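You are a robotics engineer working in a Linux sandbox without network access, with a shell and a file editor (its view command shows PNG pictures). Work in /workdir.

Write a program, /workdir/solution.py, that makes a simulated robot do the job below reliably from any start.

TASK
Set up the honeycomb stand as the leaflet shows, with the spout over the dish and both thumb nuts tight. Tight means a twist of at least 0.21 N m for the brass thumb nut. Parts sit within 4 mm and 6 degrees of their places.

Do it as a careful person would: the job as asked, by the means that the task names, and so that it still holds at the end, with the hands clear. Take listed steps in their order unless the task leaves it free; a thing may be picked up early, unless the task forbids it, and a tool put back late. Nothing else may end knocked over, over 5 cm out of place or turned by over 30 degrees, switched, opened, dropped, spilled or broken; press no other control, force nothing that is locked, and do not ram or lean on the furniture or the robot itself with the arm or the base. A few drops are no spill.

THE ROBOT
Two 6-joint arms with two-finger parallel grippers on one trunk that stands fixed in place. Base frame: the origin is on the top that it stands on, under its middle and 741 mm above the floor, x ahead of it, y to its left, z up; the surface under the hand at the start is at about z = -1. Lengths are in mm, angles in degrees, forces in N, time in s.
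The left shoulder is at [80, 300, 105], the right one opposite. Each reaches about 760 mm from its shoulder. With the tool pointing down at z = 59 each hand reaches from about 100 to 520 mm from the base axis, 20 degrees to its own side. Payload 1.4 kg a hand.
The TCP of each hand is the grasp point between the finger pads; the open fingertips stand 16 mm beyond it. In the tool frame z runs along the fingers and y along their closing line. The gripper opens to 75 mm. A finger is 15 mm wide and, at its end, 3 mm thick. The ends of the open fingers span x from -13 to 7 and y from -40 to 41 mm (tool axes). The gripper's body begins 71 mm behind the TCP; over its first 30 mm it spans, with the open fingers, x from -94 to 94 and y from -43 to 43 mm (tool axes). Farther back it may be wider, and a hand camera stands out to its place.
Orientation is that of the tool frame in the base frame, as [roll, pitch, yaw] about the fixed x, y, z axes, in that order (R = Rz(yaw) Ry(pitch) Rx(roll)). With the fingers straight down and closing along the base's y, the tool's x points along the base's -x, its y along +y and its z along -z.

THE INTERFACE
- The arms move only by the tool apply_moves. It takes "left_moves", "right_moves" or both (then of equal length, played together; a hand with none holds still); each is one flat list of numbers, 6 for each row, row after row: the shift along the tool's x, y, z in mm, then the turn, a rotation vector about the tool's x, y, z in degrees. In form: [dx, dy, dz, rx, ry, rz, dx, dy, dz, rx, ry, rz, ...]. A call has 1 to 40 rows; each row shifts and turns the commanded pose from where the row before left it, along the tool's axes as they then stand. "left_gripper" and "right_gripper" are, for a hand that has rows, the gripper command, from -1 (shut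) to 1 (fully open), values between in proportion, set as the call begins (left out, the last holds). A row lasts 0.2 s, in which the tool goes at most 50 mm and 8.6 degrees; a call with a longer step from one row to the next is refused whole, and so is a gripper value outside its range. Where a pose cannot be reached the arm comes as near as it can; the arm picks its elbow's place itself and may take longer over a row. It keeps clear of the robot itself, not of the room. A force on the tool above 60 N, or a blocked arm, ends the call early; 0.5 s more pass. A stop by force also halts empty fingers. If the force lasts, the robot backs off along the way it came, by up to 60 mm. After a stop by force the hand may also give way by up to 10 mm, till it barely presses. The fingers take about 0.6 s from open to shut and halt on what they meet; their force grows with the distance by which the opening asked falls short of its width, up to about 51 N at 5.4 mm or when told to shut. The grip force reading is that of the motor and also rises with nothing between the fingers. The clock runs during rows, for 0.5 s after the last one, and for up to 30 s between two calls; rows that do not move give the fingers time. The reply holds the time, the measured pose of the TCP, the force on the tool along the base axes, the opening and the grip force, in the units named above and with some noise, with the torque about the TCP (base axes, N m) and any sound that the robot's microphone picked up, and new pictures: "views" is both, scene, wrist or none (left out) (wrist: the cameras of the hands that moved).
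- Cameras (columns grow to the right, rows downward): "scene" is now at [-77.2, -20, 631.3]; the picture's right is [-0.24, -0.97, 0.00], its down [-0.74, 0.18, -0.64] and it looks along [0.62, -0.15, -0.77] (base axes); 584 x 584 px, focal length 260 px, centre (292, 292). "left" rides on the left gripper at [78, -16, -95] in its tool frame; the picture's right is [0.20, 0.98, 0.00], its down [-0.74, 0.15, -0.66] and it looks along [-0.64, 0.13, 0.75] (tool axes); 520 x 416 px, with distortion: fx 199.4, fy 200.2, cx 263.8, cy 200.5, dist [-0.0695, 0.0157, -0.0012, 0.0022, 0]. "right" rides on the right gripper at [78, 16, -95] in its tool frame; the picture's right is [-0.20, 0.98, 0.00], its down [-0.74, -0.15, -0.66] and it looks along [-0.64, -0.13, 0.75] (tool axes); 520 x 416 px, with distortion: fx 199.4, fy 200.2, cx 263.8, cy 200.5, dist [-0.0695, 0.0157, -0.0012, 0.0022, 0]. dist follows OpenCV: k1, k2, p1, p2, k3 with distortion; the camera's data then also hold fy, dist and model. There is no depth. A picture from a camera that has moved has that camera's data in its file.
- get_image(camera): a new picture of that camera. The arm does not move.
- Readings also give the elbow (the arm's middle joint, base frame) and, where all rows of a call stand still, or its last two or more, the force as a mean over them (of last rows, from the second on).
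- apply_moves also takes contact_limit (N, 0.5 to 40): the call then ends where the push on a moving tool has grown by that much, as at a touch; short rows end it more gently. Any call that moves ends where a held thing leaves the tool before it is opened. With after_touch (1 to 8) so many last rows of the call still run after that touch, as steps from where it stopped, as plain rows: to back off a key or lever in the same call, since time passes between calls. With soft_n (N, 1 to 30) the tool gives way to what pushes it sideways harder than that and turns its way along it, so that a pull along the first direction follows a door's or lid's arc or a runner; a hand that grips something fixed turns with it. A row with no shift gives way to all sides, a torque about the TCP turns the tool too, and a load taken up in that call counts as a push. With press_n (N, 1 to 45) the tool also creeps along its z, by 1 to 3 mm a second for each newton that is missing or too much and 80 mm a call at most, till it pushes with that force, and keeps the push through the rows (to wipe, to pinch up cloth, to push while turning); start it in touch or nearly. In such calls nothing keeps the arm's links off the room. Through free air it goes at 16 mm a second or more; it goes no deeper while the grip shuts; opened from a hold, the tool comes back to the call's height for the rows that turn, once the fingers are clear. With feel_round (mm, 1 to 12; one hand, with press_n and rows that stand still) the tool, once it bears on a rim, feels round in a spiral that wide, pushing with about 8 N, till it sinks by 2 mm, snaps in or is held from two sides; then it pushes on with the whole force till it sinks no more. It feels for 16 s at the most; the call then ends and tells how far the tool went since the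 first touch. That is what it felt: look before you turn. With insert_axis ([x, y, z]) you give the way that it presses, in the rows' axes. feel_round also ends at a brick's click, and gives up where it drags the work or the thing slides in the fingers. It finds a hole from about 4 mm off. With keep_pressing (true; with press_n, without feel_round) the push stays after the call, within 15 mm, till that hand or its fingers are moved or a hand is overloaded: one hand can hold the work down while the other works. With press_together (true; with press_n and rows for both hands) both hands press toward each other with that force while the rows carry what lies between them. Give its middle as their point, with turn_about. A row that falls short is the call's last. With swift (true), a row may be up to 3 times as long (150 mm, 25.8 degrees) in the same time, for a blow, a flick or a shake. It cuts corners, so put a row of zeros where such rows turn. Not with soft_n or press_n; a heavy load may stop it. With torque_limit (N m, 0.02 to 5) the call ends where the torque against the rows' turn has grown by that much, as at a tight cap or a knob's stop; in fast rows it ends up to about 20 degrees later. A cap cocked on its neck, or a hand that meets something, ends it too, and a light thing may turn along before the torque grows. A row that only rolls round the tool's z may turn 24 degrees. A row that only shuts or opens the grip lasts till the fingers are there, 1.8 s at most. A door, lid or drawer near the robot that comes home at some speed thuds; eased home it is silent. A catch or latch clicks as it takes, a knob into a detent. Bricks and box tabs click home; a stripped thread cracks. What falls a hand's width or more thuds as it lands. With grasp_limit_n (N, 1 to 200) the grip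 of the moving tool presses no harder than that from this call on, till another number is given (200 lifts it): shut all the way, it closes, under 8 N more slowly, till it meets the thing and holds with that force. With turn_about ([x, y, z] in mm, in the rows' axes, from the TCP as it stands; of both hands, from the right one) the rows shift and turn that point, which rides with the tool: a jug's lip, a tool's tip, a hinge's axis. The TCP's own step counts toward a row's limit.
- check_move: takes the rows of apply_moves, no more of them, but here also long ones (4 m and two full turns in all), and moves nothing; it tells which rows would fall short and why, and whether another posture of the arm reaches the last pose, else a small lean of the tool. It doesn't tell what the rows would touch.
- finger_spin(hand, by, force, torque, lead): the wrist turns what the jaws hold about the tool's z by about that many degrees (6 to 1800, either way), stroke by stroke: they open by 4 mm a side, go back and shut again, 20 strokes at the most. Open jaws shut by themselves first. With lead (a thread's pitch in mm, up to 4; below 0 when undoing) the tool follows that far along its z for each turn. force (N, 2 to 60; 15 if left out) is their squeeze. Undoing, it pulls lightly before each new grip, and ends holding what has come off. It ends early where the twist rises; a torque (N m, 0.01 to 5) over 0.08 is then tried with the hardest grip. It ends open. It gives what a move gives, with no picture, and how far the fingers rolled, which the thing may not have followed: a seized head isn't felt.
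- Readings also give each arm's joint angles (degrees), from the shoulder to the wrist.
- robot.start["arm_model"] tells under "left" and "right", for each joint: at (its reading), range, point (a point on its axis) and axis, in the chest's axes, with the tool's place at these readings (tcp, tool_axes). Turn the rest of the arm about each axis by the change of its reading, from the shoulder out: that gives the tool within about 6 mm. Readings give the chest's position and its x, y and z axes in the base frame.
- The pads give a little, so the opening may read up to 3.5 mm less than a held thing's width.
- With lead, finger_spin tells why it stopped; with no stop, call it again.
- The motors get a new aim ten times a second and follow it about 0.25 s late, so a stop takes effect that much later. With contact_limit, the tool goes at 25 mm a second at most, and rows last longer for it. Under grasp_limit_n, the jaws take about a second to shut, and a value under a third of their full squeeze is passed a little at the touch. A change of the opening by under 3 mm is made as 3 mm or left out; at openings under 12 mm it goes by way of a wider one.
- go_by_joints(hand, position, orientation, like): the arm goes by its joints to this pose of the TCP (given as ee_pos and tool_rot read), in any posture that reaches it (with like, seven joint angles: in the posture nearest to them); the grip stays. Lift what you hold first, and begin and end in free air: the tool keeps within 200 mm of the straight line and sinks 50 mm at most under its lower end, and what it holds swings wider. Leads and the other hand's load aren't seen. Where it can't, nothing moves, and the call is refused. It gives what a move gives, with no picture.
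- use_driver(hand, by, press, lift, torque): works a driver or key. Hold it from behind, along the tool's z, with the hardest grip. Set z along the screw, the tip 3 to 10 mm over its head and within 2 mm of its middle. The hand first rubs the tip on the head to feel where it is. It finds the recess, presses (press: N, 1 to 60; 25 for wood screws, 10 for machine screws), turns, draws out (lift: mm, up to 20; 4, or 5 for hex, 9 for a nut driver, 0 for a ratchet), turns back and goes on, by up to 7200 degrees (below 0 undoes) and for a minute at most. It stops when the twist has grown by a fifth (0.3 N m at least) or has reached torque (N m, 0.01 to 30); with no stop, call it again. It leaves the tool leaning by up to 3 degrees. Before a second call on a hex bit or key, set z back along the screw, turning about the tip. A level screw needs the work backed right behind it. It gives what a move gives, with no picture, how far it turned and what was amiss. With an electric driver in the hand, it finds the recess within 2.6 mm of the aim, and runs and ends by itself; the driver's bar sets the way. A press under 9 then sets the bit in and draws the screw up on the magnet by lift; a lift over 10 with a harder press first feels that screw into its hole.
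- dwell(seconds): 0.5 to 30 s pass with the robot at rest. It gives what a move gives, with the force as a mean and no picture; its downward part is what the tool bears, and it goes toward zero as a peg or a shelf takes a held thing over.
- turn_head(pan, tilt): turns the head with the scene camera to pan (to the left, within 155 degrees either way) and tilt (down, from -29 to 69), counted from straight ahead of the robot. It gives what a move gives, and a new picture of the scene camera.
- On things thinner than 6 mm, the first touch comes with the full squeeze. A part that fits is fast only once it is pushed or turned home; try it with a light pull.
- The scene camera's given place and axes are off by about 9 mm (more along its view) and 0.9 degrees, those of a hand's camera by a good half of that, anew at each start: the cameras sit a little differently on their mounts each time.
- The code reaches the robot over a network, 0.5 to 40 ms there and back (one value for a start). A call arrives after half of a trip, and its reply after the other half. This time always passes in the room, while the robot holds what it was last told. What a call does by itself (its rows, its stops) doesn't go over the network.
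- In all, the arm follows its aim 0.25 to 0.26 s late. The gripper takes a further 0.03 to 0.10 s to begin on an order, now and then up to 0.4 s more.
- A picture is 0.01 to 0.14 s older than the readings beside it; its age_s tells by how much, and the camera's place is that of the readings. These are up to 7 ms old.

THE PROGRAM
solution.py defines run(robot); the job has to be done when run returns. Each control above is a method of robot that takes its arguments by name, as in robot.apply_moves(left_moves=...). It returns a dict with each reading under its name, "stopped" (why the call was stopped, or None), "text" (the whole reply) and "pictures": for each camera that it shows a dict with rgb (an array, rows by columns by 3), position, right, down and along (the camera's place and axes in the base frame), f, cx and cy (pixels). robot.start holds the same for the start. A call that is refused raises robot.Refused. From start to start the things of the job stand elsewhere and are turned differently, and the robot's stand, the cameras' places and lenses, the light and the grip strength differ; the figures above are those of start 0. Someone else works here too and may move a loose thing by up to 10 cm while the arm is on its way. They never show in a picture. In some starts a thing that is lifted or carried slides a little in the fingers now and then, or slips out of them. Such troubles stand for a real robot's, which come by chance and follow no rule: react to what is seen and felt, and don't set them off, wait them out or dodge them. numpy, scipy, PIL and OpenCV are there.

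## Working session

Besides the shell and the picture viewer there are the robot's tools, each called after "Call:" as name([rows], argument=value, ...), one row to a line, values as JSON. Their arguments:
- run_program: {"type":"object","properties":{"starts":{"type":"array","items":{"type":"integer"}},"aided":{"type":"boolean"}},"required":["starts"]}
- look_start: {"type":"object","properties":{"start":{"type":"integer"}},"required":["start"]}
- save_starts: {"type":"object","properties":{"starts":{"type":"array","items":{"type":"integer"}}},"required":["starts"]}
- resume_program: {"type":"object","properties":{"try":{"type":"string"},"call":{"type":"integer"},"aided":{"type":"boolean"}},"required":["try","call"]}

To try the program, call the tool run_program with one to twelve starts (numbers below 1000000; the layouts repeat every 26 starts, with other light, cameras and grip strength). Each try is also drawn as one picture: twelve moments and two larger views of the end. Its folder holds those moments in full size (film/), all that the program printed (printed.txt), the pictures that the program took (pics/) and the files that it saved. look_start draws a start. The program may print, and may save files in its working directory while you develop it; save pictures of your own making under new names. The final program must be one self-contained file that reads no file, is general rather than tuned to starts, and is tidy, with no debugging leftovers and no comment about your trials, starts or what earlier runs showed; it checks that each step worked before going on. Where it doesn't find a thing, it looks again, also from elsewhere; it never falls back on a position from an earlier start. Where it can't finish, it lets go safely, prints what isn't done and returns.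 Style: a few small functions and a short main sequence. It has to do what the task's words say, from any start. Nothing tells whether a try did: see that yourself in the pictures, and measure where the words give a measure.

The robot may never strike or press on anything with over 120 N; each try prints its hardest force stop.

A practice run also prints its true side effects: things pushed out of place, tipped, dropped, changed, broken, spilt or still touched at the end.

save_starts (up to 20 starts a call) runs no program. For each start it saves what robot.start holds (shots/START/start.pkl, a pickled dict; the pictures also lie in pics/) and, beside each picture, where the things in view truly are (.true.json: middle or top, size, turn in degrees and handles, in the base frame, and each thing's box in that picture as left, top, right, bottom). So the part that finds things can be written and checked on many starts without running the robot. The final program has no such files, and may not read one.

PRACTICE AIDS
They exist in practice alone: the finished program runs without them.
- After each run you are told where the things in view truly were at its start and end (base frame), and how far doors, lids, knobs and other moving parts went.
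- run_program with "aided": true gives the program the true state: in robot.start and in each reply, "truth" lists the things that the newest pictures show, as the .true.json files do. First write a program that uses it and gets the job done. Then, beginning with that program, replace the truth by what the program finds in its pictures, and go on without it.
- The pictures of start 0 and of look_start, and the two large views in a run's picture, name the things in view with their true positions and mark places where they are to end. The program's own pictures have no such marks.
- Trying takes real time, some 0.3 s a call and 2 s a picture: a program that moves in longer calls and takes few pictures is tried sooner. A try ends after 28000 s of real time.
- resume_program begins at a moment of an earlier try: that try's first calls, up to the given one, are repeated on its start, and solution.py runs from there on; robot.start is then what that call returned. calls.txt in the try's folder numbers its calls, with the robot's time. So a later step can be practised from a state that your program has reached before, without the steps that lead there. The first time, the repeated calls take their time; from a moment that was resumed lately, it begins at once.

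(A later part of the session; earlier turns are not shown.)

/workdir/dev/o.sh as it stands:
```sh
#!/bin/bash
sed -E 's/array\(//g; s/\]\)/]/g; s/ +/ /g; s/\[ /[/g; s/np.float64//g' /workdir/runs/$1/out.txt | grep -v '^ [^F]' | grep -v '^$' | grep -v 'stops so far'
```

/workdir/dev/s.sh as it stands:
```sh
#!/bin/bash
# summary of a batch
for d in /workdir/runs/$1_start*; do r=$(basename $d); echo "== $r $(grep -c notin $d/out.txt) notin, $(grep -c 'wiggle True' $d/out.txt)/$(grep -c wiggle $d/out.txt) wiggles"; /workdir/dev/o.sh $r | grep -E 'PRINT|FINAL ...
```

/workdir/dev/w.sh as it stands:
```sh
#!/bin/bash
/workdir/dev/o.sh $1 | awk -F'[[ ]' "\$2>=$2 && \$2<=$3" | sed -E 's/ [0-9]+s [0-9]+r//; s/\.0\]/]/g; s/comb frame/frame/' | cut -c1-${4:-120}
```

Call:
run_program(starts=[232,200,201,202,204,207,208,213,214,215,216,218], aided=true)

```text
start 232: the program ran to its end; ended at 1902 s after 783 calls; force stops 0; side effects: none; picture: runs/037_start232/film.png
truly, at the start (base frame, mm): honeycomb stand base middle [473.0, 82.0, 11.0], turned -145.0 degrees; grooved post middle [449.0, 426.0, 99.0], turned -174.0 degrees; grooved post middle [650.0, 73.0, 99.0], turned 122.0 degrees; honey dish middle [90.0, -54.0, 11.0], turned -161.0 degrees; honey gutter middle [268.0, -212.0, 5.0], turned 61.0 degrees; honeycomb frame middle [741.0, 260.0, 50.0], turned -144.0 degrees; top bar middle [200.0, -92.0, 0.0], turned -146.0 degrees; brass thumb nut middle [326.0, 213.0, 2.0], turned -41.0 degrees; brass thumb nut middle [150.0, 206.0, 2.0], turned 94.0 degrees; post holder middle [629.0, 344.0, 8.0], turned 40.0 degrees; honeycomb stand leaflet middle [664.0, -84.0, 127.0], turned -139.0 degrees; egg pan leaflet middle [735.0,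 -304.0, 127.0], turned 40.0 degrees; comb holder middle [741.0, 260.0, 5.0], turned -144.0 degrees; slotted bridge middle [666.0, -578.0, -1.0], turned 40.0 degrees
truly, at the end (base frame, mm): honeycomb stand base middle [473.0, 82.0, 11.0], turned -145.0 degrees; grooved post middle [580.0, 122.0, 108.0], turned -145.0 degrees; grooved post middle [400.0, -6.0, 108.0], turned 34.0 degrees; honey dish middle [450.0, 115.0, 38.0], turned 90.0 degrees; honey gutter middle [479.0, 76.0, 80.0], turned -145.0 degrees; honeycomb frame middle [491.0, 58.0, 141.0], turned -144.0 degrees; top bar middle [491.0, 59.0, 199.0], turned -144.0 degrees; brass thumb nut middle [583.0, 124.0, 213.0], turned 59.0 degrees; brass thumb nut middle [397.0, -8.0, 213.0], turned -35.0 degrees

start 200: the program ran to its end; ended at 1621 s after 609 calls; force stops 0; side effects: none; picture: runs/037_start200/film.png
truly, at the start (base frame, mm): honeycomb stand base middle [290.0, 113.0, 16.0], turned 151.0 degrees; grooved post middle [496.0, 233.0, 104.0], turned 165.0 degrees; grooved post middle [362.0, 312.0, 104.0], turned -59.0 degrees; honey dish middle [219.0, -147.0, 16.0], turned 77.0 degrees; honey gutter middle [549.0, -205.0, 10.0], turned 107.0 degrees; honeycomb frame middle [445.0, 424.0, 55.0], turned -83.0 degrees; top bar middle [377.0, -282.0, 5.0], turned 98.0 degrees; brass thumb nut middle [503.0, 66.0, 7.0], turned -86.0 degrees; brass thumb nut middle [252.0, -340.0, 7.0], turned -26.0 degrees; post holder middle [289.0, 403.0, 13.0], turned -85.0 degrees; comb holder middle [445.0, 424.0, 10.0], turned -83.0 degrees
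truly, at the end (base frame, mm): honeycomb stand base middle [290.0, 113.0, 16.0], turned 151.0 degrees; grooved post middle [372.0, 35.0, 113.0], turned 151.0 degrees; grooved post middle [180.0, 139.0, 113.0], turned -29.0 degrees; honey gutter middle [286.0, 106.0, 85.0], turned 152.0 degrees; honeycomb frame middle [276.0, 87.0, 146.0], turned 152.0 degrees; top bar middle [277.0, 87.0, 204.0], turned 152.0 degrees; brass thumb nut middle [375.0, 33.0, 218.0], turned -80.0 degrees; brass thumb nut middle [177.0, 141.0, 218.0], turned 134.0 degrees; post holder middle [289.0, 403.0, 13.0], turned -85.0 degrees; comb holder middle [445.0, 424.0, 10.0], turned -83.0 degrees

start 201: the program ran to its end; ended at 1625 s after 618 calls; force stops 0; side effects: none; picture: runs/037_start201/film.png
truly, at the start (base frame, mm): honeycomb stand base middle [302.0, 86.0, 11.0], turned 90.0 degrees; grooved post middle [177.0, 482.0, 99.0], turned 66.0 degrees; grooved post middle [357.0, 556.0, 99.0], turned -110.0 degrees; honey dish middle [87.0, -121.0, 12.0], turned 172.0 degrees; honey gutter middle [569.0, -234.0, 5.0], turned -12.0 degrees; honeycomb frame middle [476.0, 414.0, 50.0], turned -87.0 degrees; top bar middle [279.0, -215.0, 0.0], turned 100.0 degrees; brass thumb nut middle [170.0, 76.0, 2.0], turned 24.0 degrees; brass thumb nut middle [437.0, 201.0, 2.0], turned 19.0 degrees; comb holder middle [476.0, 414.0, 5.0], turned -87.0 degrees; post holder middle [294.0, 417.0, 8.0], turned -91.0 degrees; honeycomb stand leaflet middle [638.0, 123.0, 127.0], turned -91.0 degrees
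truly, at the end (base frame, mm): honeycomb stand base middle [302.0, 86.0, 11.0], turned 90.0 degrees; grooved post middle [273.0, 196.0, 108.0], turned -91.0 degrees; grooved post middle [272.0, -24.0, 108.0], turned 89.0 degrees; honey gutter middle [294.0, 86.0, 80.0], turned 90.0 degrees; honeycomb frame middle [273.0, 86.0, 141.0], turned 90.0 degrees; top bar middle [273.0, 87.0, 199.0], turned 90.0 degrees; brass thumb nut middle [274.0, 200.0, 213.0], turned 16.0 degrees; brass thumb nut middle [272.0, -28.0, 213.0], turned 21.0 degrees; post holder middle [294.0, 417.0, 8.0], turned -91.0 degrees

start 202: the program ran to its end; ended at 1552 s after 620 calls; force stops 0; side effects: none; picture: runs/037_start202/film.png
truly, at the start (base frame, mm): honeycomb stand base middle [401.0, 99.0, 15.0], turned -92.0 degrees; grooved post middle [152.0, 125.0, 103.0], turned -9.0 degrees; grooved post middle [171.0, -34.0, 103.0], turned 48.0 degrees; honey dish middle [258.0, -177.0, 15.0], turned 172.0 degrees; honey gutter middle [508.0, -251.0, 9.0], turned 167.0 degrees; honeycomb frame middle [438.0, 439.0, 54.0], turned -93.0 degrees; top bar middle [356.0, -203.0, 4.0], turned -90.0 degrees; brass thumb nut middle [370.0, -408.0, 6.0], turned -148.0 degrees; brass thumb nut middle [168.0, 38.0, 6.0], turned -94.0 degrees; post holder middle [295.0, 390.0, 12.0], turned 91.0 degrees; comb holder middle [438.0, 439.0, 9.0], turned -93.0 degrees; honeycomb stand leaflet middle [644.0, 106.0, 131.0], turned -89.0 degrees
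truly, at the end (base frame, mm): honeycomb stand base middle [401.0, 99.0, 15.0], turned -92.0 degrees; grooved post middle [434.0, 207.0, 112.0], turned -93.0 degrees; grooved post middle [427.0, -12.0, 112.0], turned 87.0 degrees; honey dish middle [361.0, 100.0, 42.0], turned 112.0 degrees; honey gutter middle [410.0, 99.0, 84.0], turned -92.0 degrees; honeycomb frame middle [431.0, 98.0, 145.0], turned 88.0 degrees; top bar middle [430.0, 98.0, 203.0], turned -91.0 degrees; brass thumb nut middle [434.0, 211.0, 217.0], turned -50.0 degrees; brass thumb nut middle [426.0, -15.0, 217.0], turned 140.0 degrees; post holder middle [295.0, 390.0, 12.0], turned 91.0 degrees; comb holder middle [438.0, 439.0, 9.0], turned -93.0 degrees

start 204: the program ran to its end; ended at 3590 s after 937 calls; force stops 0; side effects: none; picture: runs/037_start204/film.png
truly, at the start (base frame, mm): honeycomb stand base middle [388.0, 107.0, 11.0], turned -102.0 degrees; grooved post middle [425.0, 591.0, 99.0], turned 129.0 degrees; grooved post middle [536.0, 212.0, 99.0], turned 63.0 degrees; honey dish middle [258.0, -275.0, 11.0], turned -114.0 degrees; honey gutter middle [458.0, -225.0, 5.0], turned -124.0 degrees; honeycomb frame middle [533.0, 428.0, 50.0], turned -96.0 degrees; top bar middle [152.0, 83.0, 0.0], turned -86.0 degrees; brass thumb nut middle [520.0, 22.0, 2.0], turned -169.0 degrees; brass thumb nut middle [223.0, -101.0, 2.0], turned 51.0 degrees; post holder middle [358.0, 442.0, 8.0], turned 85.0 degrees; comb holder middle [533.0, 428.0, 5.0], turned -96.0 degrees; honeycomb stand leaflet middle [675.0, 124.0, 127.0], turned -95.0 degrees
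truly, at the end (base frame, mm): honeycomb stand base middle [401.0, 67.0, 11.0], turned -115.0 degrees; grooved post middle [587.0, -107.0, 17.0], turned -110.0 degrees; grooved post middle [382.0, -45.0, 108.0], turned 65.0 degrees; honey dish middle [364.0, 85.0, 38.0], turned 171.0 degrees; honey gutter middle [458.0, -225.0, 5.0], turned -124.0 degrees; honeycomb frame middle [533.0, 428.0, 50.0], turned -96.0 degrees; top bar middle [152.0, 83.0, 0.0], turned -86.0 degrees; brass thumb nut middle [520.0, 22.0, 2.0], turned -169.0 degrees; brass thumb nut middle [223.0, -101.0, 2.0], turned 51.0 degrees

start 207: the program ran to its end; ended at 1649 s after 636 calls; force stops 0; side effects: none; picture: runs/037_start207/film.png
truly, at the start (base frame, mm): honeycomb stand base middle [267.0, 146.0, 11.0], turned 175.0 degrees; grooved post middle [355.0, 312.0, 98.0], turned -97.0 degrees; grooved post middle [532.0, 443.0, 98.0], turned 2.0 degrees; honey dish middle [184.0, -86.0, 11.0], turned -125.0 degrees; honey gutter middle [440.0, -50.0, 5.0], turned -1.0 degrees; honeycomb frame middle [451.0, 437.0, 50.0], turned -86.0 degrees; top bar middle [453.0, -271.0, 0.0], turned -21.0 degrees; brass thumb nut middle [475.0, 188.0, 2.0], turned 128.0 degrees; brass thumb nut middle [245.0, -165.0, 2.0], turned -119.0 degrees; comb holder middle [451.0, 437.0, 5.0], turned -86.0 degrees; post holder middle [329.0, 470.0, 8.0], turned -90.0 degrees; honeycomb stand leaflet middle [681.0, 179.0, 126.0], turned -91.0 degrees
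truly, at the end (base frame, mm): honeycomb stand base middle [267.0, 146.0, 11.0], turned 175.0 degrees; grooved post middle [155.0, 127.0, 107.0], turned -6.0 degrees; grooved post middle [375.0, 107.0, 107.0], turned 175.0 degrees; honey dish middle [272.0, 187.0, 38.0], turned 79.0 degrees; honey gutter middle [266.0, 138.0, 79.0], turned 175.0 degrees; honeycomb frame middle [264.0, 116.0, 140.0], turned 175.0 degrees; top bar middle [264.0, 118.0, 198.0], turned 175.0 degrees; brass thumb nut middle [379.0, 107.0, 212.0], turned 153.0 degrees; brass thumb nut middle [151.0, 127.0, 212.0], turned -156.0 degrees; post holder middle [329.0, 470.0, 8.0], turned -90.0 degrees

start 208: the program ran to its end; ended at 6841 s after 2269 calls; force stops 0; side effects: none; picture: runs/037_start208/film.png
truly, at the start (base frame, mm): honeycomb stand base middle [355.0, -46.0, 16.0], turned -95.0 degrees; grooved post middle [194.0, -52.0, 103.0], turned 42.0 degrees; grooved post middle [498.0, 86.0, 103.0], turned 177.0 degrees; honey dish middle [206.0, -301.0, 16.0], turned 80.0 degrees; honey gutter middle [231.0, -492.0, 10.0], turned -60.0 degrees; honeycomb frame middle [435.0, 262.0, 55.0], turned -93.0 degrees; top bar middle [492.0, -390.0, 5.0], turned 136.0 degrees; brass thumb nut middle [502.0, -17.0, 7.0], turned 103.0 degrees; brass thumb nut middle [113.0, -100.0, 7.0], turned -180.0 degrees; comb holder middle [435.0, 262.0, 10.0], turned -93.0 degrees; post holder middle [272.0, 238.0, 13.0], turned -85.0 degrees; honeycomb stand leaflet middle [641.0, -6.0, 131.0], turned -84.0 degrees
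truly, at the end (base frame, mm): honeycomb stand base middle [355.0, -46.0, 16.0], turned -95.0 degrees; grooved post middle [374.0, -159.0, 112.0], turned 85.0 degrees; grooved post middle [393.0, 60.0, 112.0], turned -95.0 degrees; honey dish middle [314.0, -42.0, 43.0], turned 62.0 degrees; honey gutter middle [363.0, -48.0, 84.0], turned -95.0 degrees; honeycomb frame middle [334.0, 233.0, 37.0], turned -109.0 degrees; top bar middle [492.0, -390.0, 5.0], turned 136.0 degrees; brass thumb nut middle [502.0, -17.0, 7.0], turned 103.0 degrees; brass thumb nut middle [113.0, -100.0, 7.0], turned -180.0 degrees

start 213: the program ran to its end; ended at 1631 s after 629 calls; force stops 0; side effects: none; picture: runs/037_start213/film.png
truly, at the start (base frame, mm): honeycomb stand base middle [319.0, -240.0, 15.0], turned 13.0 degrees; grooved post middle [92.0, -31.0, 103.0], turned -72.0 degrees; grooved post middle [206.0, 24.0, 103.0], turned 140.0 degrees; honey dish middle [187.0, -638.0, 15.0], turned -50.0 degrees; honey gutter middle [422.0, -507.0, 9.0], turned -100.0 degrees; honeycomb frame middle [454.0, 8.0, 54.0], turned -102.0 degrees; top bar middle [318.0, -594.0, 4.0], turned -91.0 degrees; brass thumb nut middle [191.0, -482.0, 6.0], turned 127.0 degrees; post holder middle [316.0, 104.0, 12.0], turned -96.0 degrees; honeycomb stand leaflet middle [630.0, -222.0, 131.0], turned -96.0 degrees; comb holder middle [454.0, 8.0, 9.0], turned -102.0 degrees
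truly, at the end (base frame, mm): honeycomb stand base middle [319.0, -240.0, 15.0], turned 13.0 degrees; grooved post middle [205.0, -236.0, 112.0], turned 12.0 degrees; grooved post middle [420.0, -187.0, 112.0], turned -168.0 degrees; honey gutter middle [318.0, -232.0, 84.0], turned 13.0 degrees; honeycomb frame middle [312.0, -211.0, 145.0], turned -167.0 degrees; top bar middle [312.0, -211.0, 203.0], turned 14.0 degrees; brass thumb nut middle [202.0, -237.0, 217.0], turned -92.0 degrees; brass thumb nut middle [424.0, -186.0, 217.0], turned -165.0 degrees

start 214: the program ran to its end; ended at 1739 s after 685 calls; force stops 0; side effects: none; picture: runs/037_start214/film.png
truly, at the start (base frame, mm): honeycomb stand base middle [367.0, 262.0, 8.0], turned -97.0 degrees; grooved post middle [369.0, 529.0, 95.0], turned 44.0 degrees; grooved post middle [281.0, 662.0, 95.0], turned -79.0 degrees; honey dish middle [207.0, -104.0, 8.0], turned -93.0 degrees; honey gutter middle [500.0, -158.0, 2.0], turned 103.0 degrees; honeycomb frame middle [498.0, 550.0, 47.0], turned -91.0 degrees; top bar middle [199.0, 47.0, -3.0], turned -180.0 degrees; brass thumb nut middle [233.0, 239.0, -1.0], turned -115.0 degrees; brass thumb nut middle [360.0, -231.0, -1.0], turned 132.0 degrees; honeycomb stand leaflet middle [642.0, 196.0, 123.0], turned -91.0 degrees; comb holder middle [498.0, 550.0, 2.0], turned -91.0 degrees; post holder middle [254.0, 571.0, 5.0], turned -91.0 degrees
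truly, at the end (base frame, mm): honeycomb stand base middle [367.0, 262.0, 8.0], turned -97.0 degrees; grooved post middle [382.0, 149.0, 104.0], turned 83.0 degrees; grooved post middle [409.0, 367.0, 104.0], turned -98.0 degrees; honey dish middle [327.0, 268.0, 35.0], turned 138.0 degrees; honey gutter middle [375.0, 260.0, 77.0], turned -97.0 degrees; honeycomb frame middle [395.0, 258.0, 138.0], turned 83.0 degrees; top bar middle [395.0, 258.0, 196.0], turned -97.0 degrees; brass thumb nut middle [382.0, 146.0, 210.0], turned -62.0 degrees; brass thumb nut middle [410.0, 370.0, 210.0], turned -176.0 degrees; post holder middle [254.0, 571.0, 5.0], turned -91.0 degrees; comb holder middle [498.0, 550.0, 2.0], turned -91.0 degrees

start 215: the program ran to its end; ended at 1978 s after 767 calls; force stops 0; side effects: none; picture: runs/037_start215/film.png
truly, at the start (base frame, mm): honeycomb stand base middle [320.0, 96.0, 8.0], turned -96.0 degrees; grooved post middle [381.0, 329.0, 96.0], turned 29.0 degrees; grooved post middle [176.0, 181.0, 96.0], turned 136.0 degrees; honey dish middle [232.0, -162.0, 8.0], turned 71.0 degrees; honey gutter middle [491.0, -327.0, 2.0], turned -85.0 degrees; honeycomb frame middle [471.0, 409.0, 47.0], turned -97.0 degrees; top bar middle [328.0, -202.0, -3.0], turned 72.0 degrees; brass thumb nut middle [483.0, 83.0, -1.0], turned 39.0 degrees; brass thumb nut middle [446.0, -174.0, -1.0], turned -166.0 degrees; post holder middle [317.0, 373.0, 5.0], turned 85.0 degrees; comb holder middle [471.0, 409.0, 2.0], turned -97.0 degrees; honeycomb stand leaflet middle [632.0, 60.0, 124.0], turned -94.0 degrees
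truly, at the end (base frame, mm): honeycomb stand base middle [320.0, 96.0, 8.0], turned -95.0 degrees; grooved post middle [359.0, 203.0, 105.0], turned -96.0 degrees; grooved post middle [339.0, -15.0, 105.0], turned 85.0 degrees; honey dish middle [279.0, 101.0, 35.0], turned 59.0 degrees; honey gutter middle [328.0, 96.0, 77.0], turned -95.0 degrees; honeycomb frame middle [348.0, 93.0, 138.0], turned 85.0 degrees; top bar middle [348.0, 94.0, 196.0], turned 85.0 degrees; brass thumb nut middle [339.0, -19.0, 210.0], turned 56.0 degrees; brass thumb nut middle [359.0, 206.0, 210.0], turned 83.0 degrees; post holder middle [317.0, 373.0, 5.0], turned 85.0 degrees

start 216: the program ran to its end; ended at 1939 s after 736 calls; force stops 0; side effects: none; picture: runs/037_start216/film.png
truly, at the start (base frame, mm): honeycomb stand base middle [294.0, 35.0, 8.0], turned 10.0 degrees; grooved post middle [193.0, 445.0, 95.0], turned 124.0 degrees; grooved post middle [469.0, 311.0, 95.0], turned -169.0 degrees; honey dish middle [212.0, -231.0, 8.0], turned 88.0 degrees; honey gutter middle [425.0, -267.0, 2.0], turned -95.0 degrees; honeycomb frame middle [355.0, 269.0, 47.0], turned -75.0 degrees; top bar middle [317.0, -207.0, -3.0], turned -81.0 degrees; brass thumb nut middle [170.0, -144.0, -1.0], turned -77.0 degrees; brass thumb nut middle [527.0, -344.0, -1.0], turned 111.0 degrees; comb holder middle [355.0, 269.0, 2.0], turned -75.0 degrees; post holder middle [224.0, 317.0, 5.0], turned -85.0 degrees; honeycomb stand leaflet middle [584.0, 38.0, 124.0], turned -86.0 degrees
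truly, at the end (base frame, mm): honeycomb stand base middle [293.0, 35.0, 8.0], turned 10.0 degrees; grooved post middle [180.0, 44.0, 104.0], turned 9.0 degrees; grooved post middle [397.0, 83.0, 104.0], turned -171.0 degrees; honey dish middle [301.0, -5.0, 35.0], turned 52.0 degrees; honey gutter middle [292.0, 43.0, 77.0], turned 10.0 degrees; honeycomb frame middle [288.0, 64.0, 138.0], turned 10.0 degrees; top bar middle [288.0, 64.0, 196.0], turned -170.0 degrees; brass thumb nut middle [176.0, 43.0, 210.0], turned 32.0 degrees; brass thumb nut middle [401.0, 83.0, 210.0], turned 71.0 degrees

start 218: the program ran to its end; ended at 1565 s after 607 calls; force stops 0; side effects: none; picture: runs/037_start218/film.png
truly, at the start (base frame, mm): honeycomb stand base middle [257.0, 110.0, 12.0], turned 5.0 degrees; grooved post middle [273.0, 520.0, 99.0], turned -52.0 degrees; grooved post middle [448.0, 180.0, 99.0], turned 23.0 degrees; honey dish middle [220.0, -210.0, 12.0], turned -170.0 degrees; honey gutter middle [557.0, -210.0, 6.0], turned -152.0 degrees; honeycomb frame middle [435.0, 373.0, 51.0], turned -75.0 degrees; top bar middle [372.0, -229.0, 1.0], turned -87.0 degrees; brass thumb nut middle [372.0, -49.0, 3.0], turned -8.0 degrees; brass thumb nut middle [238.0, -49.0, 3.0], turned 161.0 degrees; comb holder middle [435.0, 373.0, 6.0], turned -75.0 degrees; post holder middle [266.0, 395.0, 35.0], turned -85.0 degrees; honeycomb stand leaflet middle [641.0, 115.0, 127.0], turned -83.0 degrees
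truly, at the end (base frame, mm): honeycomb stand base middle [257.0, 110.0, 12.0], turned 5.0 degrees; grooved post middle [146.0, 130.0, 108.0], turned 4.0 degrees; grooved post middle [365.0, 148.0, 108.0], turned -176.0 degrees; honey dish middle [262.0, 68.0, 39.0], turned 38.0 degrees; honey gutter middle [256.0, 118.0, 80.0], turned 5.0 degrees; honeycomb frame middle [255.0, 139.0, 141.0], turned 5.0 degrees; top bar middle [254.0, 138.0, 199.0], turned -175.0 degrees; brass thumb nut middle [368.0, 148.0, 213.0], turned -33.0 degrees; brass thumb nut middle [142.0, 129.0, 213.0], turned 91.0 degrees; post holder middle [266.0, 395.0, 35.0], turned -85.0 degrees
```

```bash
cd /workdir; dev/s.sh 037 150 | grep -v FINAL | head -100
```

```text
== 037_start200 0 notin, 0/0 wiggles
[498 1291s] PRINT thumb nut: no free path
== 037_start201 0 notin, 0/0 wiggles
[59 211s] PRINT dish: the dish is not where it was
[112 362s] found dish [131.1 -66.1 17.1] up1
== 037_start202 0 notin, 4/4 wiggles
== 037_start204 5 notin, 1/4 wiggles
[182 490s] PRINT post: no free path
[229 618s] PRINT post: it slid in the fingers
[295 813s] found post [592.9 -111.2 23] up0
[314 915s] PRINT post: no way to grasp it and bring it there
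[342 1064s] PRINT post: the post is not where it was
[397 1236s] found post [592.7 -111.3 23] up0
[423 1385s] PRINT post: no way to grasp it and bring it there
[452 1542s] PRINT post: no way to grasp it and bring it there
[478 1681s] PRINT post: the post is not where it was
[533 1851s] found post [592.8 -111.1 23] up0
[559 2008s] PRINT post: no way to grasp it and bring it there
[583 2133s] PRINT post: no way to grasp it and bring it there
[610 2285s] PRINT post: the post is not where it was
[665 2454s] found post [592.9 -111.1 23] up0
[691 2607s] PRINT post: the post is not where it was
[746 2776s] found post [592.8 -110.9 23] up0
[772 2930s] PRINT post: the post is not where it was
[827 3102s] found post [593 -111.2 23] up0
[851 3239s] PRINT post: the post is not where it was
[906 3410s] found post [592.6 -111.2 23] up0
[934 3574s] PRINT post: no way to grasp it and bring it there
[936 3589s] PRINT Not done (too many mishaps): post, gutter, comb frame, top bar, thumb nut, thumb nut
== 037_start207 1 notin, 0/1 wiggles
[376 1018s] TEXT left hand out of reach,  (row 19: the arm would meet the other arm; short by 12 mm and 5 degrees)
[376 1018s] PRINT thumb nut: out of reach
== 037_start208 1 notin, 0/1 wiggles
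[167 499s] PRINT gutter: the gutter is not where it was
[219 644s] found gutter [167.6 -448.4 10.9] up1
[301 853s] PRINT comb frame: stopped in row 17 (left hand): the held thing left the tool
[353 999s] found comb frame [364.1 232.4 56] up1
[400 1118s] found comb frame [352.7 197.4 56] up1
[447 1259s] found comb frame [364.3 231.7 56] up1
[451 1307s] PRINT comb frame: the comb frame is not where it was
[504 1465s] found comb frame [353.3 198.8 56] up1
[551 1585s] found comb frame [364 231.6 56] up1
[598 1726s] found comb frame [367.8 222.7 56] up1
[602 1773s] PRINT comb frame: the comb frame is not where it was
[655 1928s] found comb frame [364.3 231.5 56] up1
[702 2047s] found comb frame [352.8 197.5 56] up1
[749 2187s] found comb frame [367.7 229.9 56] up1
[753 2234s] PRINT comb frame: the comb frame is not where it was
[806 2387s] found comb frame [350.9 191.9 56] up1
[853 2506s] found comb frame [364.2 231.8 56] up1
[900 2647s] found comb frame [368.5 225 56] up1
[904 2694s] PRINT comb frame: the comb frame is not where it was
[957 2849s] found comb frame [364 230.7 56] up1
[1004 2970s] found comb frame [353.2 197.2 56] up1
[1051 3110s] found comb frame [356.5 206.1 55.9] up1
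[1055 3162s] PRINT comb frame: the comb frame is not where it was
[1111 3320s] found comb frame [364.4 231.9 56] up1
[1158 3441s] found comb frame [352.5 197.3 56] up1
[1205 3581s] found comb frame [364.1 231.5 56] up1
[1209 3630s] PRINT comb frame: the comb frame is not where it was
[1262 3783s] found comb frame [452.7 -355.1 56] up1
[1309 3903s] found comb frame [352.3 196.7 56] up1
[1356 4043s] found comb frame [362.1 225 56] up1
[1360 4092s] PRINT comb frame: the comb frame is not where it was
[1412 4241s] found comb frame [447.1 -349.4 56] up1
[1459 4361s] found comb frame [364 232 56] up1
[1506 4501s] found comb frame [457.2 -364.4 56] up1
[1510 4545s] PRINT comb frame: the comb frame is not where it was
[1562 4691s] found comb frame [363.9 231.6 56] up1
[1609 4812s] found comb frame [349.5 188.4 56] up1
[1656 4952s] found comb frame [353.9 197.2 56] up1
[1660 4994s] PRINT comb frame: the comb frame is not where it was
[1712 5141s] found comb frame [364.3 231.2 56] up1
[1759 5262s] found comb frame [353.2 197.5 56] up1
[1806 5402s] found comb frame [369.2 229.5 56] up1
[1810 5450s] PRINT comb frame: the comb frame is not where it was
[1863 5605s] found comb frame [353.3 198.9 56] up1
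[1910 5724s] found comb frame [363.7 231.7 56] up1
[1957 5865s] found comb frame [365.2 231.4 56] up1
[1961 5913s] PRINT comb frame: the comb frame is not where it was
[2014 6066s] found comb frame [353.1 197.9 56] up1
[2061 6184s] found comb frame [364.2 231.6 56] up1
[2108 6325s] found comb frame [353.4 196.9 56] up1
[2116 6370s] PRINT comb frame: the fingers did not get hold of it
[2168 6519s] found comb frame [364.2 231.8 56] up1
[2215 6637s] found comb frame [352.8 197.6 56] up1
[2262 6777s] found comb frame [364.6 231.5 56] up1
[2266 6827s] PRINT comb frame: the comb frame is not where it was
[2268 6840s] PRINT Not done (too many mishaps): comb frame, top bar, thumb nut, thumb nut
== 037_start213 1 notin, 1/2 wiggles
[59 205s] PRINT dish: the dish is not where it was
[111 347s] found dish [157.8 -692.4 17] up1
== 037_start214 4 notin, 7/9 wiggles
[268 749s] PRINT comb frame: no free path
== 037_start215 0 notin, 2/2 wiggles
[323 828s] PRINT top bar: stopped in row 6 (right hand): the held thing left the tool
[375 975s] found top bar [328.9 -203.8 6.1] up1
[550 1416s] PRINT thumb nut: the thumb nut is not where it was
[602 1562s] found thumb nut [516.8 -180 8] up1
== 037_start216 0 notin, 0/0 wiggles
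```

```bash
cd /workdir && wc -l src/*.py && dev/w.sh 037_start204 170 345 | head -120
```

```text
  205 src/10_geometry.py
  159 src/20_parts.py
  169 src/30_arms.py
  341 src/40_vision.py
  122 src/45_room.py
  233 src/50_planning.py
  182 src/60_handling.py
  300 src/70_assembly.py
 1711 total
[172] conf post 2 [1.2] [-5.4 -0.1 -6] 11.1
[182] conf post 1 [1.2] [-0.3 1.2 -0.2] 0.5
[182] took right 21.4 [0.9 0.2 51.9]
[182] PRINT post: no free path
[187] checkpoint post
[191] conf post 2 [0.9] [-0.7 -0.9 0.9] 2.8
[201] conf post 1 [1.2] [-1.8 1.6 0.4] 4.2
[201] took left 21.1 [0.5 -14.9 128.4]
[213] conf base 4 [0.8] [0.9 -1.9 0] 0.1
[213] conf post 4 [0.6] [2.3 -2.6 -1.8] 5.3
[219] settled [11.9 37.2 60.3] [-99.0 47.4 132]y-1t3 [109.3 29.4 114]y-180t0
[219] notin [11.9 37.2 60.3] [-99.0 47.4 132]y-1t3 [109.3 29.4 114]y-180t0 
[221] conf base 2 [0.9] [0.1 0.7 0] 0.2
[221] conf post 2 [1] [-5.1 0.2 -3.9] 7.5
[227] settled [4.1 41.2 72.1] [-103.5 44.5 132]y-1t3 [109.3 29.4 114]y-180t0
[227] notin [4.1 41.2 72.1] [-103.5 44.5 132]y-1t3 [109.3 29.4 114]y-180t0 
[229] conf base 2 [0.9] [0.3 -0.5 0] 0.2
[229] conf post 2 [1] [-6.3 2.4 -2.8] 8.7
[229] PRINT post: it slid in the fingers
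[242] conf post 2 [0.4] [0.0 0.0 0] 0.0
[295] found post [592.9 -111.2 23] up0
[295] checkpoint post
[304] conf post 3 [0.9] [-2.2 -0.3 0] 0.2
[304] top 3 [0.4 27]
[304] top 3 [0.2 27]
[314] conf post 3 [0.6] [-1.6 0.9 0] 0.2
[314] top 3 [0.2 57]
[314] top 3 [0.3 56]
[314] PRINT post: no way to grasp it and bring it there
[317] checkpoint post
[329] conf post 3 [0.9] [-1.4 2.3 0] 0.4
[329] top 3 [0.3 28]
[329] top 3 [0.2 31]
[342] conf post 3 [0.5] [0.0 0.0 0] 0.0
[342] PRINT post: the post is not where it was
```

```bash
cd /workdir && cat src/60_handling.py
```

```text
# ---------------------------------------------------------------- handling

IN_HAND = (4, 0.8, 4, 1.2, 4, 1.8)  # a thing may slide and swivel between the pads, but hardly tip
SLID = (12, 0.8, 12, 1.2, 4, 1.8)


def travel(arm, goal, opening=None):
    """Moves the arm through free air, and sets the fingers on the way."""
    ways = [route(arm, goal, max(opening or 0, arm.opening)) for _ in range(3 if arm.load else 1)]
    way = min(ways, key=lambda w: norm(np.diff(w, axis=0) * LEVERS).sum())
    path = np.vstack([ramp(a, b, 28 if arm.load else 40) for a, b in zip(way, way[1:])])
    path += np.outer(np.linspace(1, 0, len(path)), arm.trim)
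    arm.trim, arm.slack = np.zeros(6), Unknown(*2.5 * SLACK)
    if opening:
        arm.play(path[:len(path) // 2 + 1])
        path = path[len(path) // 2:]
    arm.play(path, opening)
    if arm.load:
        arm.weigh()


def park(arm):
    if not np.allclose(arm.goal, arm.berth):
        travel(arm, arm.berth)


def watch(arm, points, views=(), avoid=()):
    """Takes a picture of the points from close by, and from another side than the given views."""
    room, target, q = arm.room, points.mean(0), RNG.uniform(*RANGE.T, (80000, 6))
    C = np.vstack([arm.frames(part)[:, 6] @ MOUNT[arm.hand] for part in np.split(q, 20)])
    ahead, away, far = C[:, :3, 2], unit(C[:, :3, 3] - target), norm(C[:, :3, 3] - target)
    merit = (arm.leeway(q) > 4) * (norm(ahead + away) < 0.55) * (far > 110 + 0.6 * norm(points - target).max())
    merit = merit * np.clip(0.4 + 2 * away[:, 2], 0, 1) / (far + 0.04 * norm((q - arm.goal) * LEVERS))
    for view in views:
        merit *= 0.15 + norm(np.cross(away, unit(view.chain()[0][:3, 3] - target)))
    best = np.argsort(-merit)[:np.count_nonzero(merit)]
    if len(best):
        others = [arm.other.body(load=arm.other.load), *avoid]
        best = best[arm_gaps(*arm.spheres(q[best], arm.opening), room.placed(), others).min(1) > 28][:50]
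    solids, spheres = [(t.pose(), t.shape) for t in room.things], np.c_[arm.other.spheres(arm.other.goal, arm.other.opening)]
    for k in best:
        sight = points - C[k, :3, 3]
        reach = free_length(C[k, :3, 3], unit(sight), solids, np.vstack([spheres, np.c_[arm.spheres(q[k], arm.opening)] + (0, 0, 0, 4)]))
        merit[k] *= np.mean((reach > norm(sight) - 1) & (unit(sight) @ ahead[k] > 0.7))
    for k in best[np.argsort(-merit[best])[:3]]:
        with contextlib.suppress(NoWay):
            travel(arm, q[k])
            return room.look(arm)
    return []


def grip(arm, width, force=200):
    arm.send([arm.aim], 0, grasp_limit_n=force)
    if arm.opening > width + 0.5:
        arm.send([arm.aim] * 2)
    if not max(width - 6, EMPTY) < arm.opening < width + 4:
        raise Trouble("the fingers did not get hold of it")


def release(arm, by=14):
    """Takes the strain out of the arm where it stands, and opens the fingers."""
    with contextlib.suppress(Trouble):
        arm.send(np.linspace(arm.aim, arm.read, 3)[1:])
    arm.goal, arm.trim = arm.stance.joints(), -arm.slack.value
    if arm.load:
        arm.load.put(arm.load.pose())
    arm.send([arm.aim], arm.opening + by)


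def back_off(arm):
    path = arm.solve(arm.pose() @ shifted(Z, np.linspace(0, -BACK * 2 / 3, 6)))
    arm.play(path[np.minimum.accumulate(arm.leeway(path)) > min(arm.leeway(path[0]), 0) - 3])


def sweep(arm, tools):
    """The room that an arm and its load will need at some tool poses."""
    return [arm.body(q, 75, arm.load) for q in arm.solve(np.array(tools))]


def take(arm, thing, G, width):
    """Takes a thing from where it lies or from the other hand."""
    room, giver, opening = arm.room, thing.on, min(width + 24, 75)
    backs = arm.solve(thing.pose() @ G @ shifted(Z, np.linspace(-BACK, -BACK / 2, 6)))
    travel(arm, backs[np.minimum(arm.leeway(backs, opening), 2).argmax()], opening)
    room.confirm(room.look(*room.arms) if giver else room.look(arm), thing if giver else lying(thing, 3, 3))
    for back in (22, 8, 0):
        arm.anchor()
        arm.glide(thing.pose() @ G @ shifted(Z, -back))
    thing.missing = not giver
    grip(arm, width)
    held = shifted(Z, 0 if giver else headroom(room, thing)) @ arm.pose()
    thing.put(inv(G), arm, IN_HAND)
    thing.missing = False
    arm.glide(held, 6)
    if giver:
        release(giver)
        back_off(giver)
    arm.weigh()
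    arm.glide(held, 6)
    with contextlib.suppress(Trouble):
        room.confirm(room.look(arm), thing)


def put_down(thing, T):
    arm, room = thing.on, thing.on.room
    tools = shifted(Z, (LIFT, 0)) @ T @ inv(thing.local())
    travel(arm, arm.solve(tools[0]))
    views = room.look(arm)
    room.refit(views + watch(arm.other, apply(thing.pose(), thing.shape.points), views, sweep(arm, tools)), thing)
    for height in (15, 5, -4):
        arm.anchor()
        arm.glide(shifted(Z, height) @ T @ inv(thing.local()), 4)
    release(arm)
    thing.put(thing.shape.settled(T))
    back_off(arm)
    room.confirm(room.look(*room.arms), lying(thing, 4, 4))


def plan(room, thing, goals, between):
    """A chain of grasps to one of the goals. Failing that, it tries more waystations, then a farther berth."""
    for parking in (room.parking, FAR_BACK):
        with contextlib.suppress(NoWay):
            return Plan(room, thing, goals, between).chain()
        between += waystations(room, thing) + waystations(room, thing)
        room.parking = parking
    return Plan(room, thing, goals, between).chain()


def bring(room, thing, goals):
    """Gets the thing into a hand that can take it to one of the goals, and gives that goal."""
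    between = waystations(room, thing)
    for _ in range(8):
        (start, arm, G, width), (station, taker, H, breadth), *_ = plan(room, thing, goals, between)
        park(arm.other)
        if thing.on is not arm:
            thing.put(start.T)
            take(arm, thing, G, width)
        elif station in goals:
            return station
        elif station.kind == "table":
            put_down(thing, station.T)
        else:
            travel(arm, arm.solve(station.T @ G))
            take(taker, thing, H, breadth)
    raise Trouble("it does not come to lie right in the fingers")


def withdraw(room, keep=False):
    """Lets go of what is not carried, puts down what is unless it is to be kept, and parks the free arms."""
    for arm in room.arms:
        if arm.load and arm.opening < EMPTY:
            arm.load.missing = True
            arm.load.put(NOWHERE)
    for arm in sorted(room.arms, key=lambda a: a.load is not None):
        thing = arm.load
        if thing and keep and not any(other.missing for other in room.things):
            continue
        with contextlib.suppress(Trouble):
            if thing:
                spots = [Station("table", shifted(Z, drop) @ T, LIFT, drop / 2)
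                         for T, drop in zip(free_spots(room, thing), 15 * (0, 0, 8, 20))]
                put_down(thing, bring(room, thing, spots).T)
            elif arm_gaps(*arm.spheres(arm.goal[None], 75), room.placed(), [arm.other.body(load=arm.other.load)]).min() < 15:
                release(arm)
                back_off(arm)
        for _ in range(3):
            with contextlib.suppress(Trouble):
                park(arm)


def persist(room, step, part):
    """Carries out a step, starting afresh after each mishap."""
    room.parking = PARKED
    for attempt in range(14):
        try:
            room.find_missing()
            return step(room, part)
        except Trouble as trouble:
            print(f"{part.shape.name}: {trouble}")
            room.busy.mishaps.append(room.busy.goal)
            withdraw(room, keep=attempt % 2 == 0)
    raise Trouble("too many mishaps")
```

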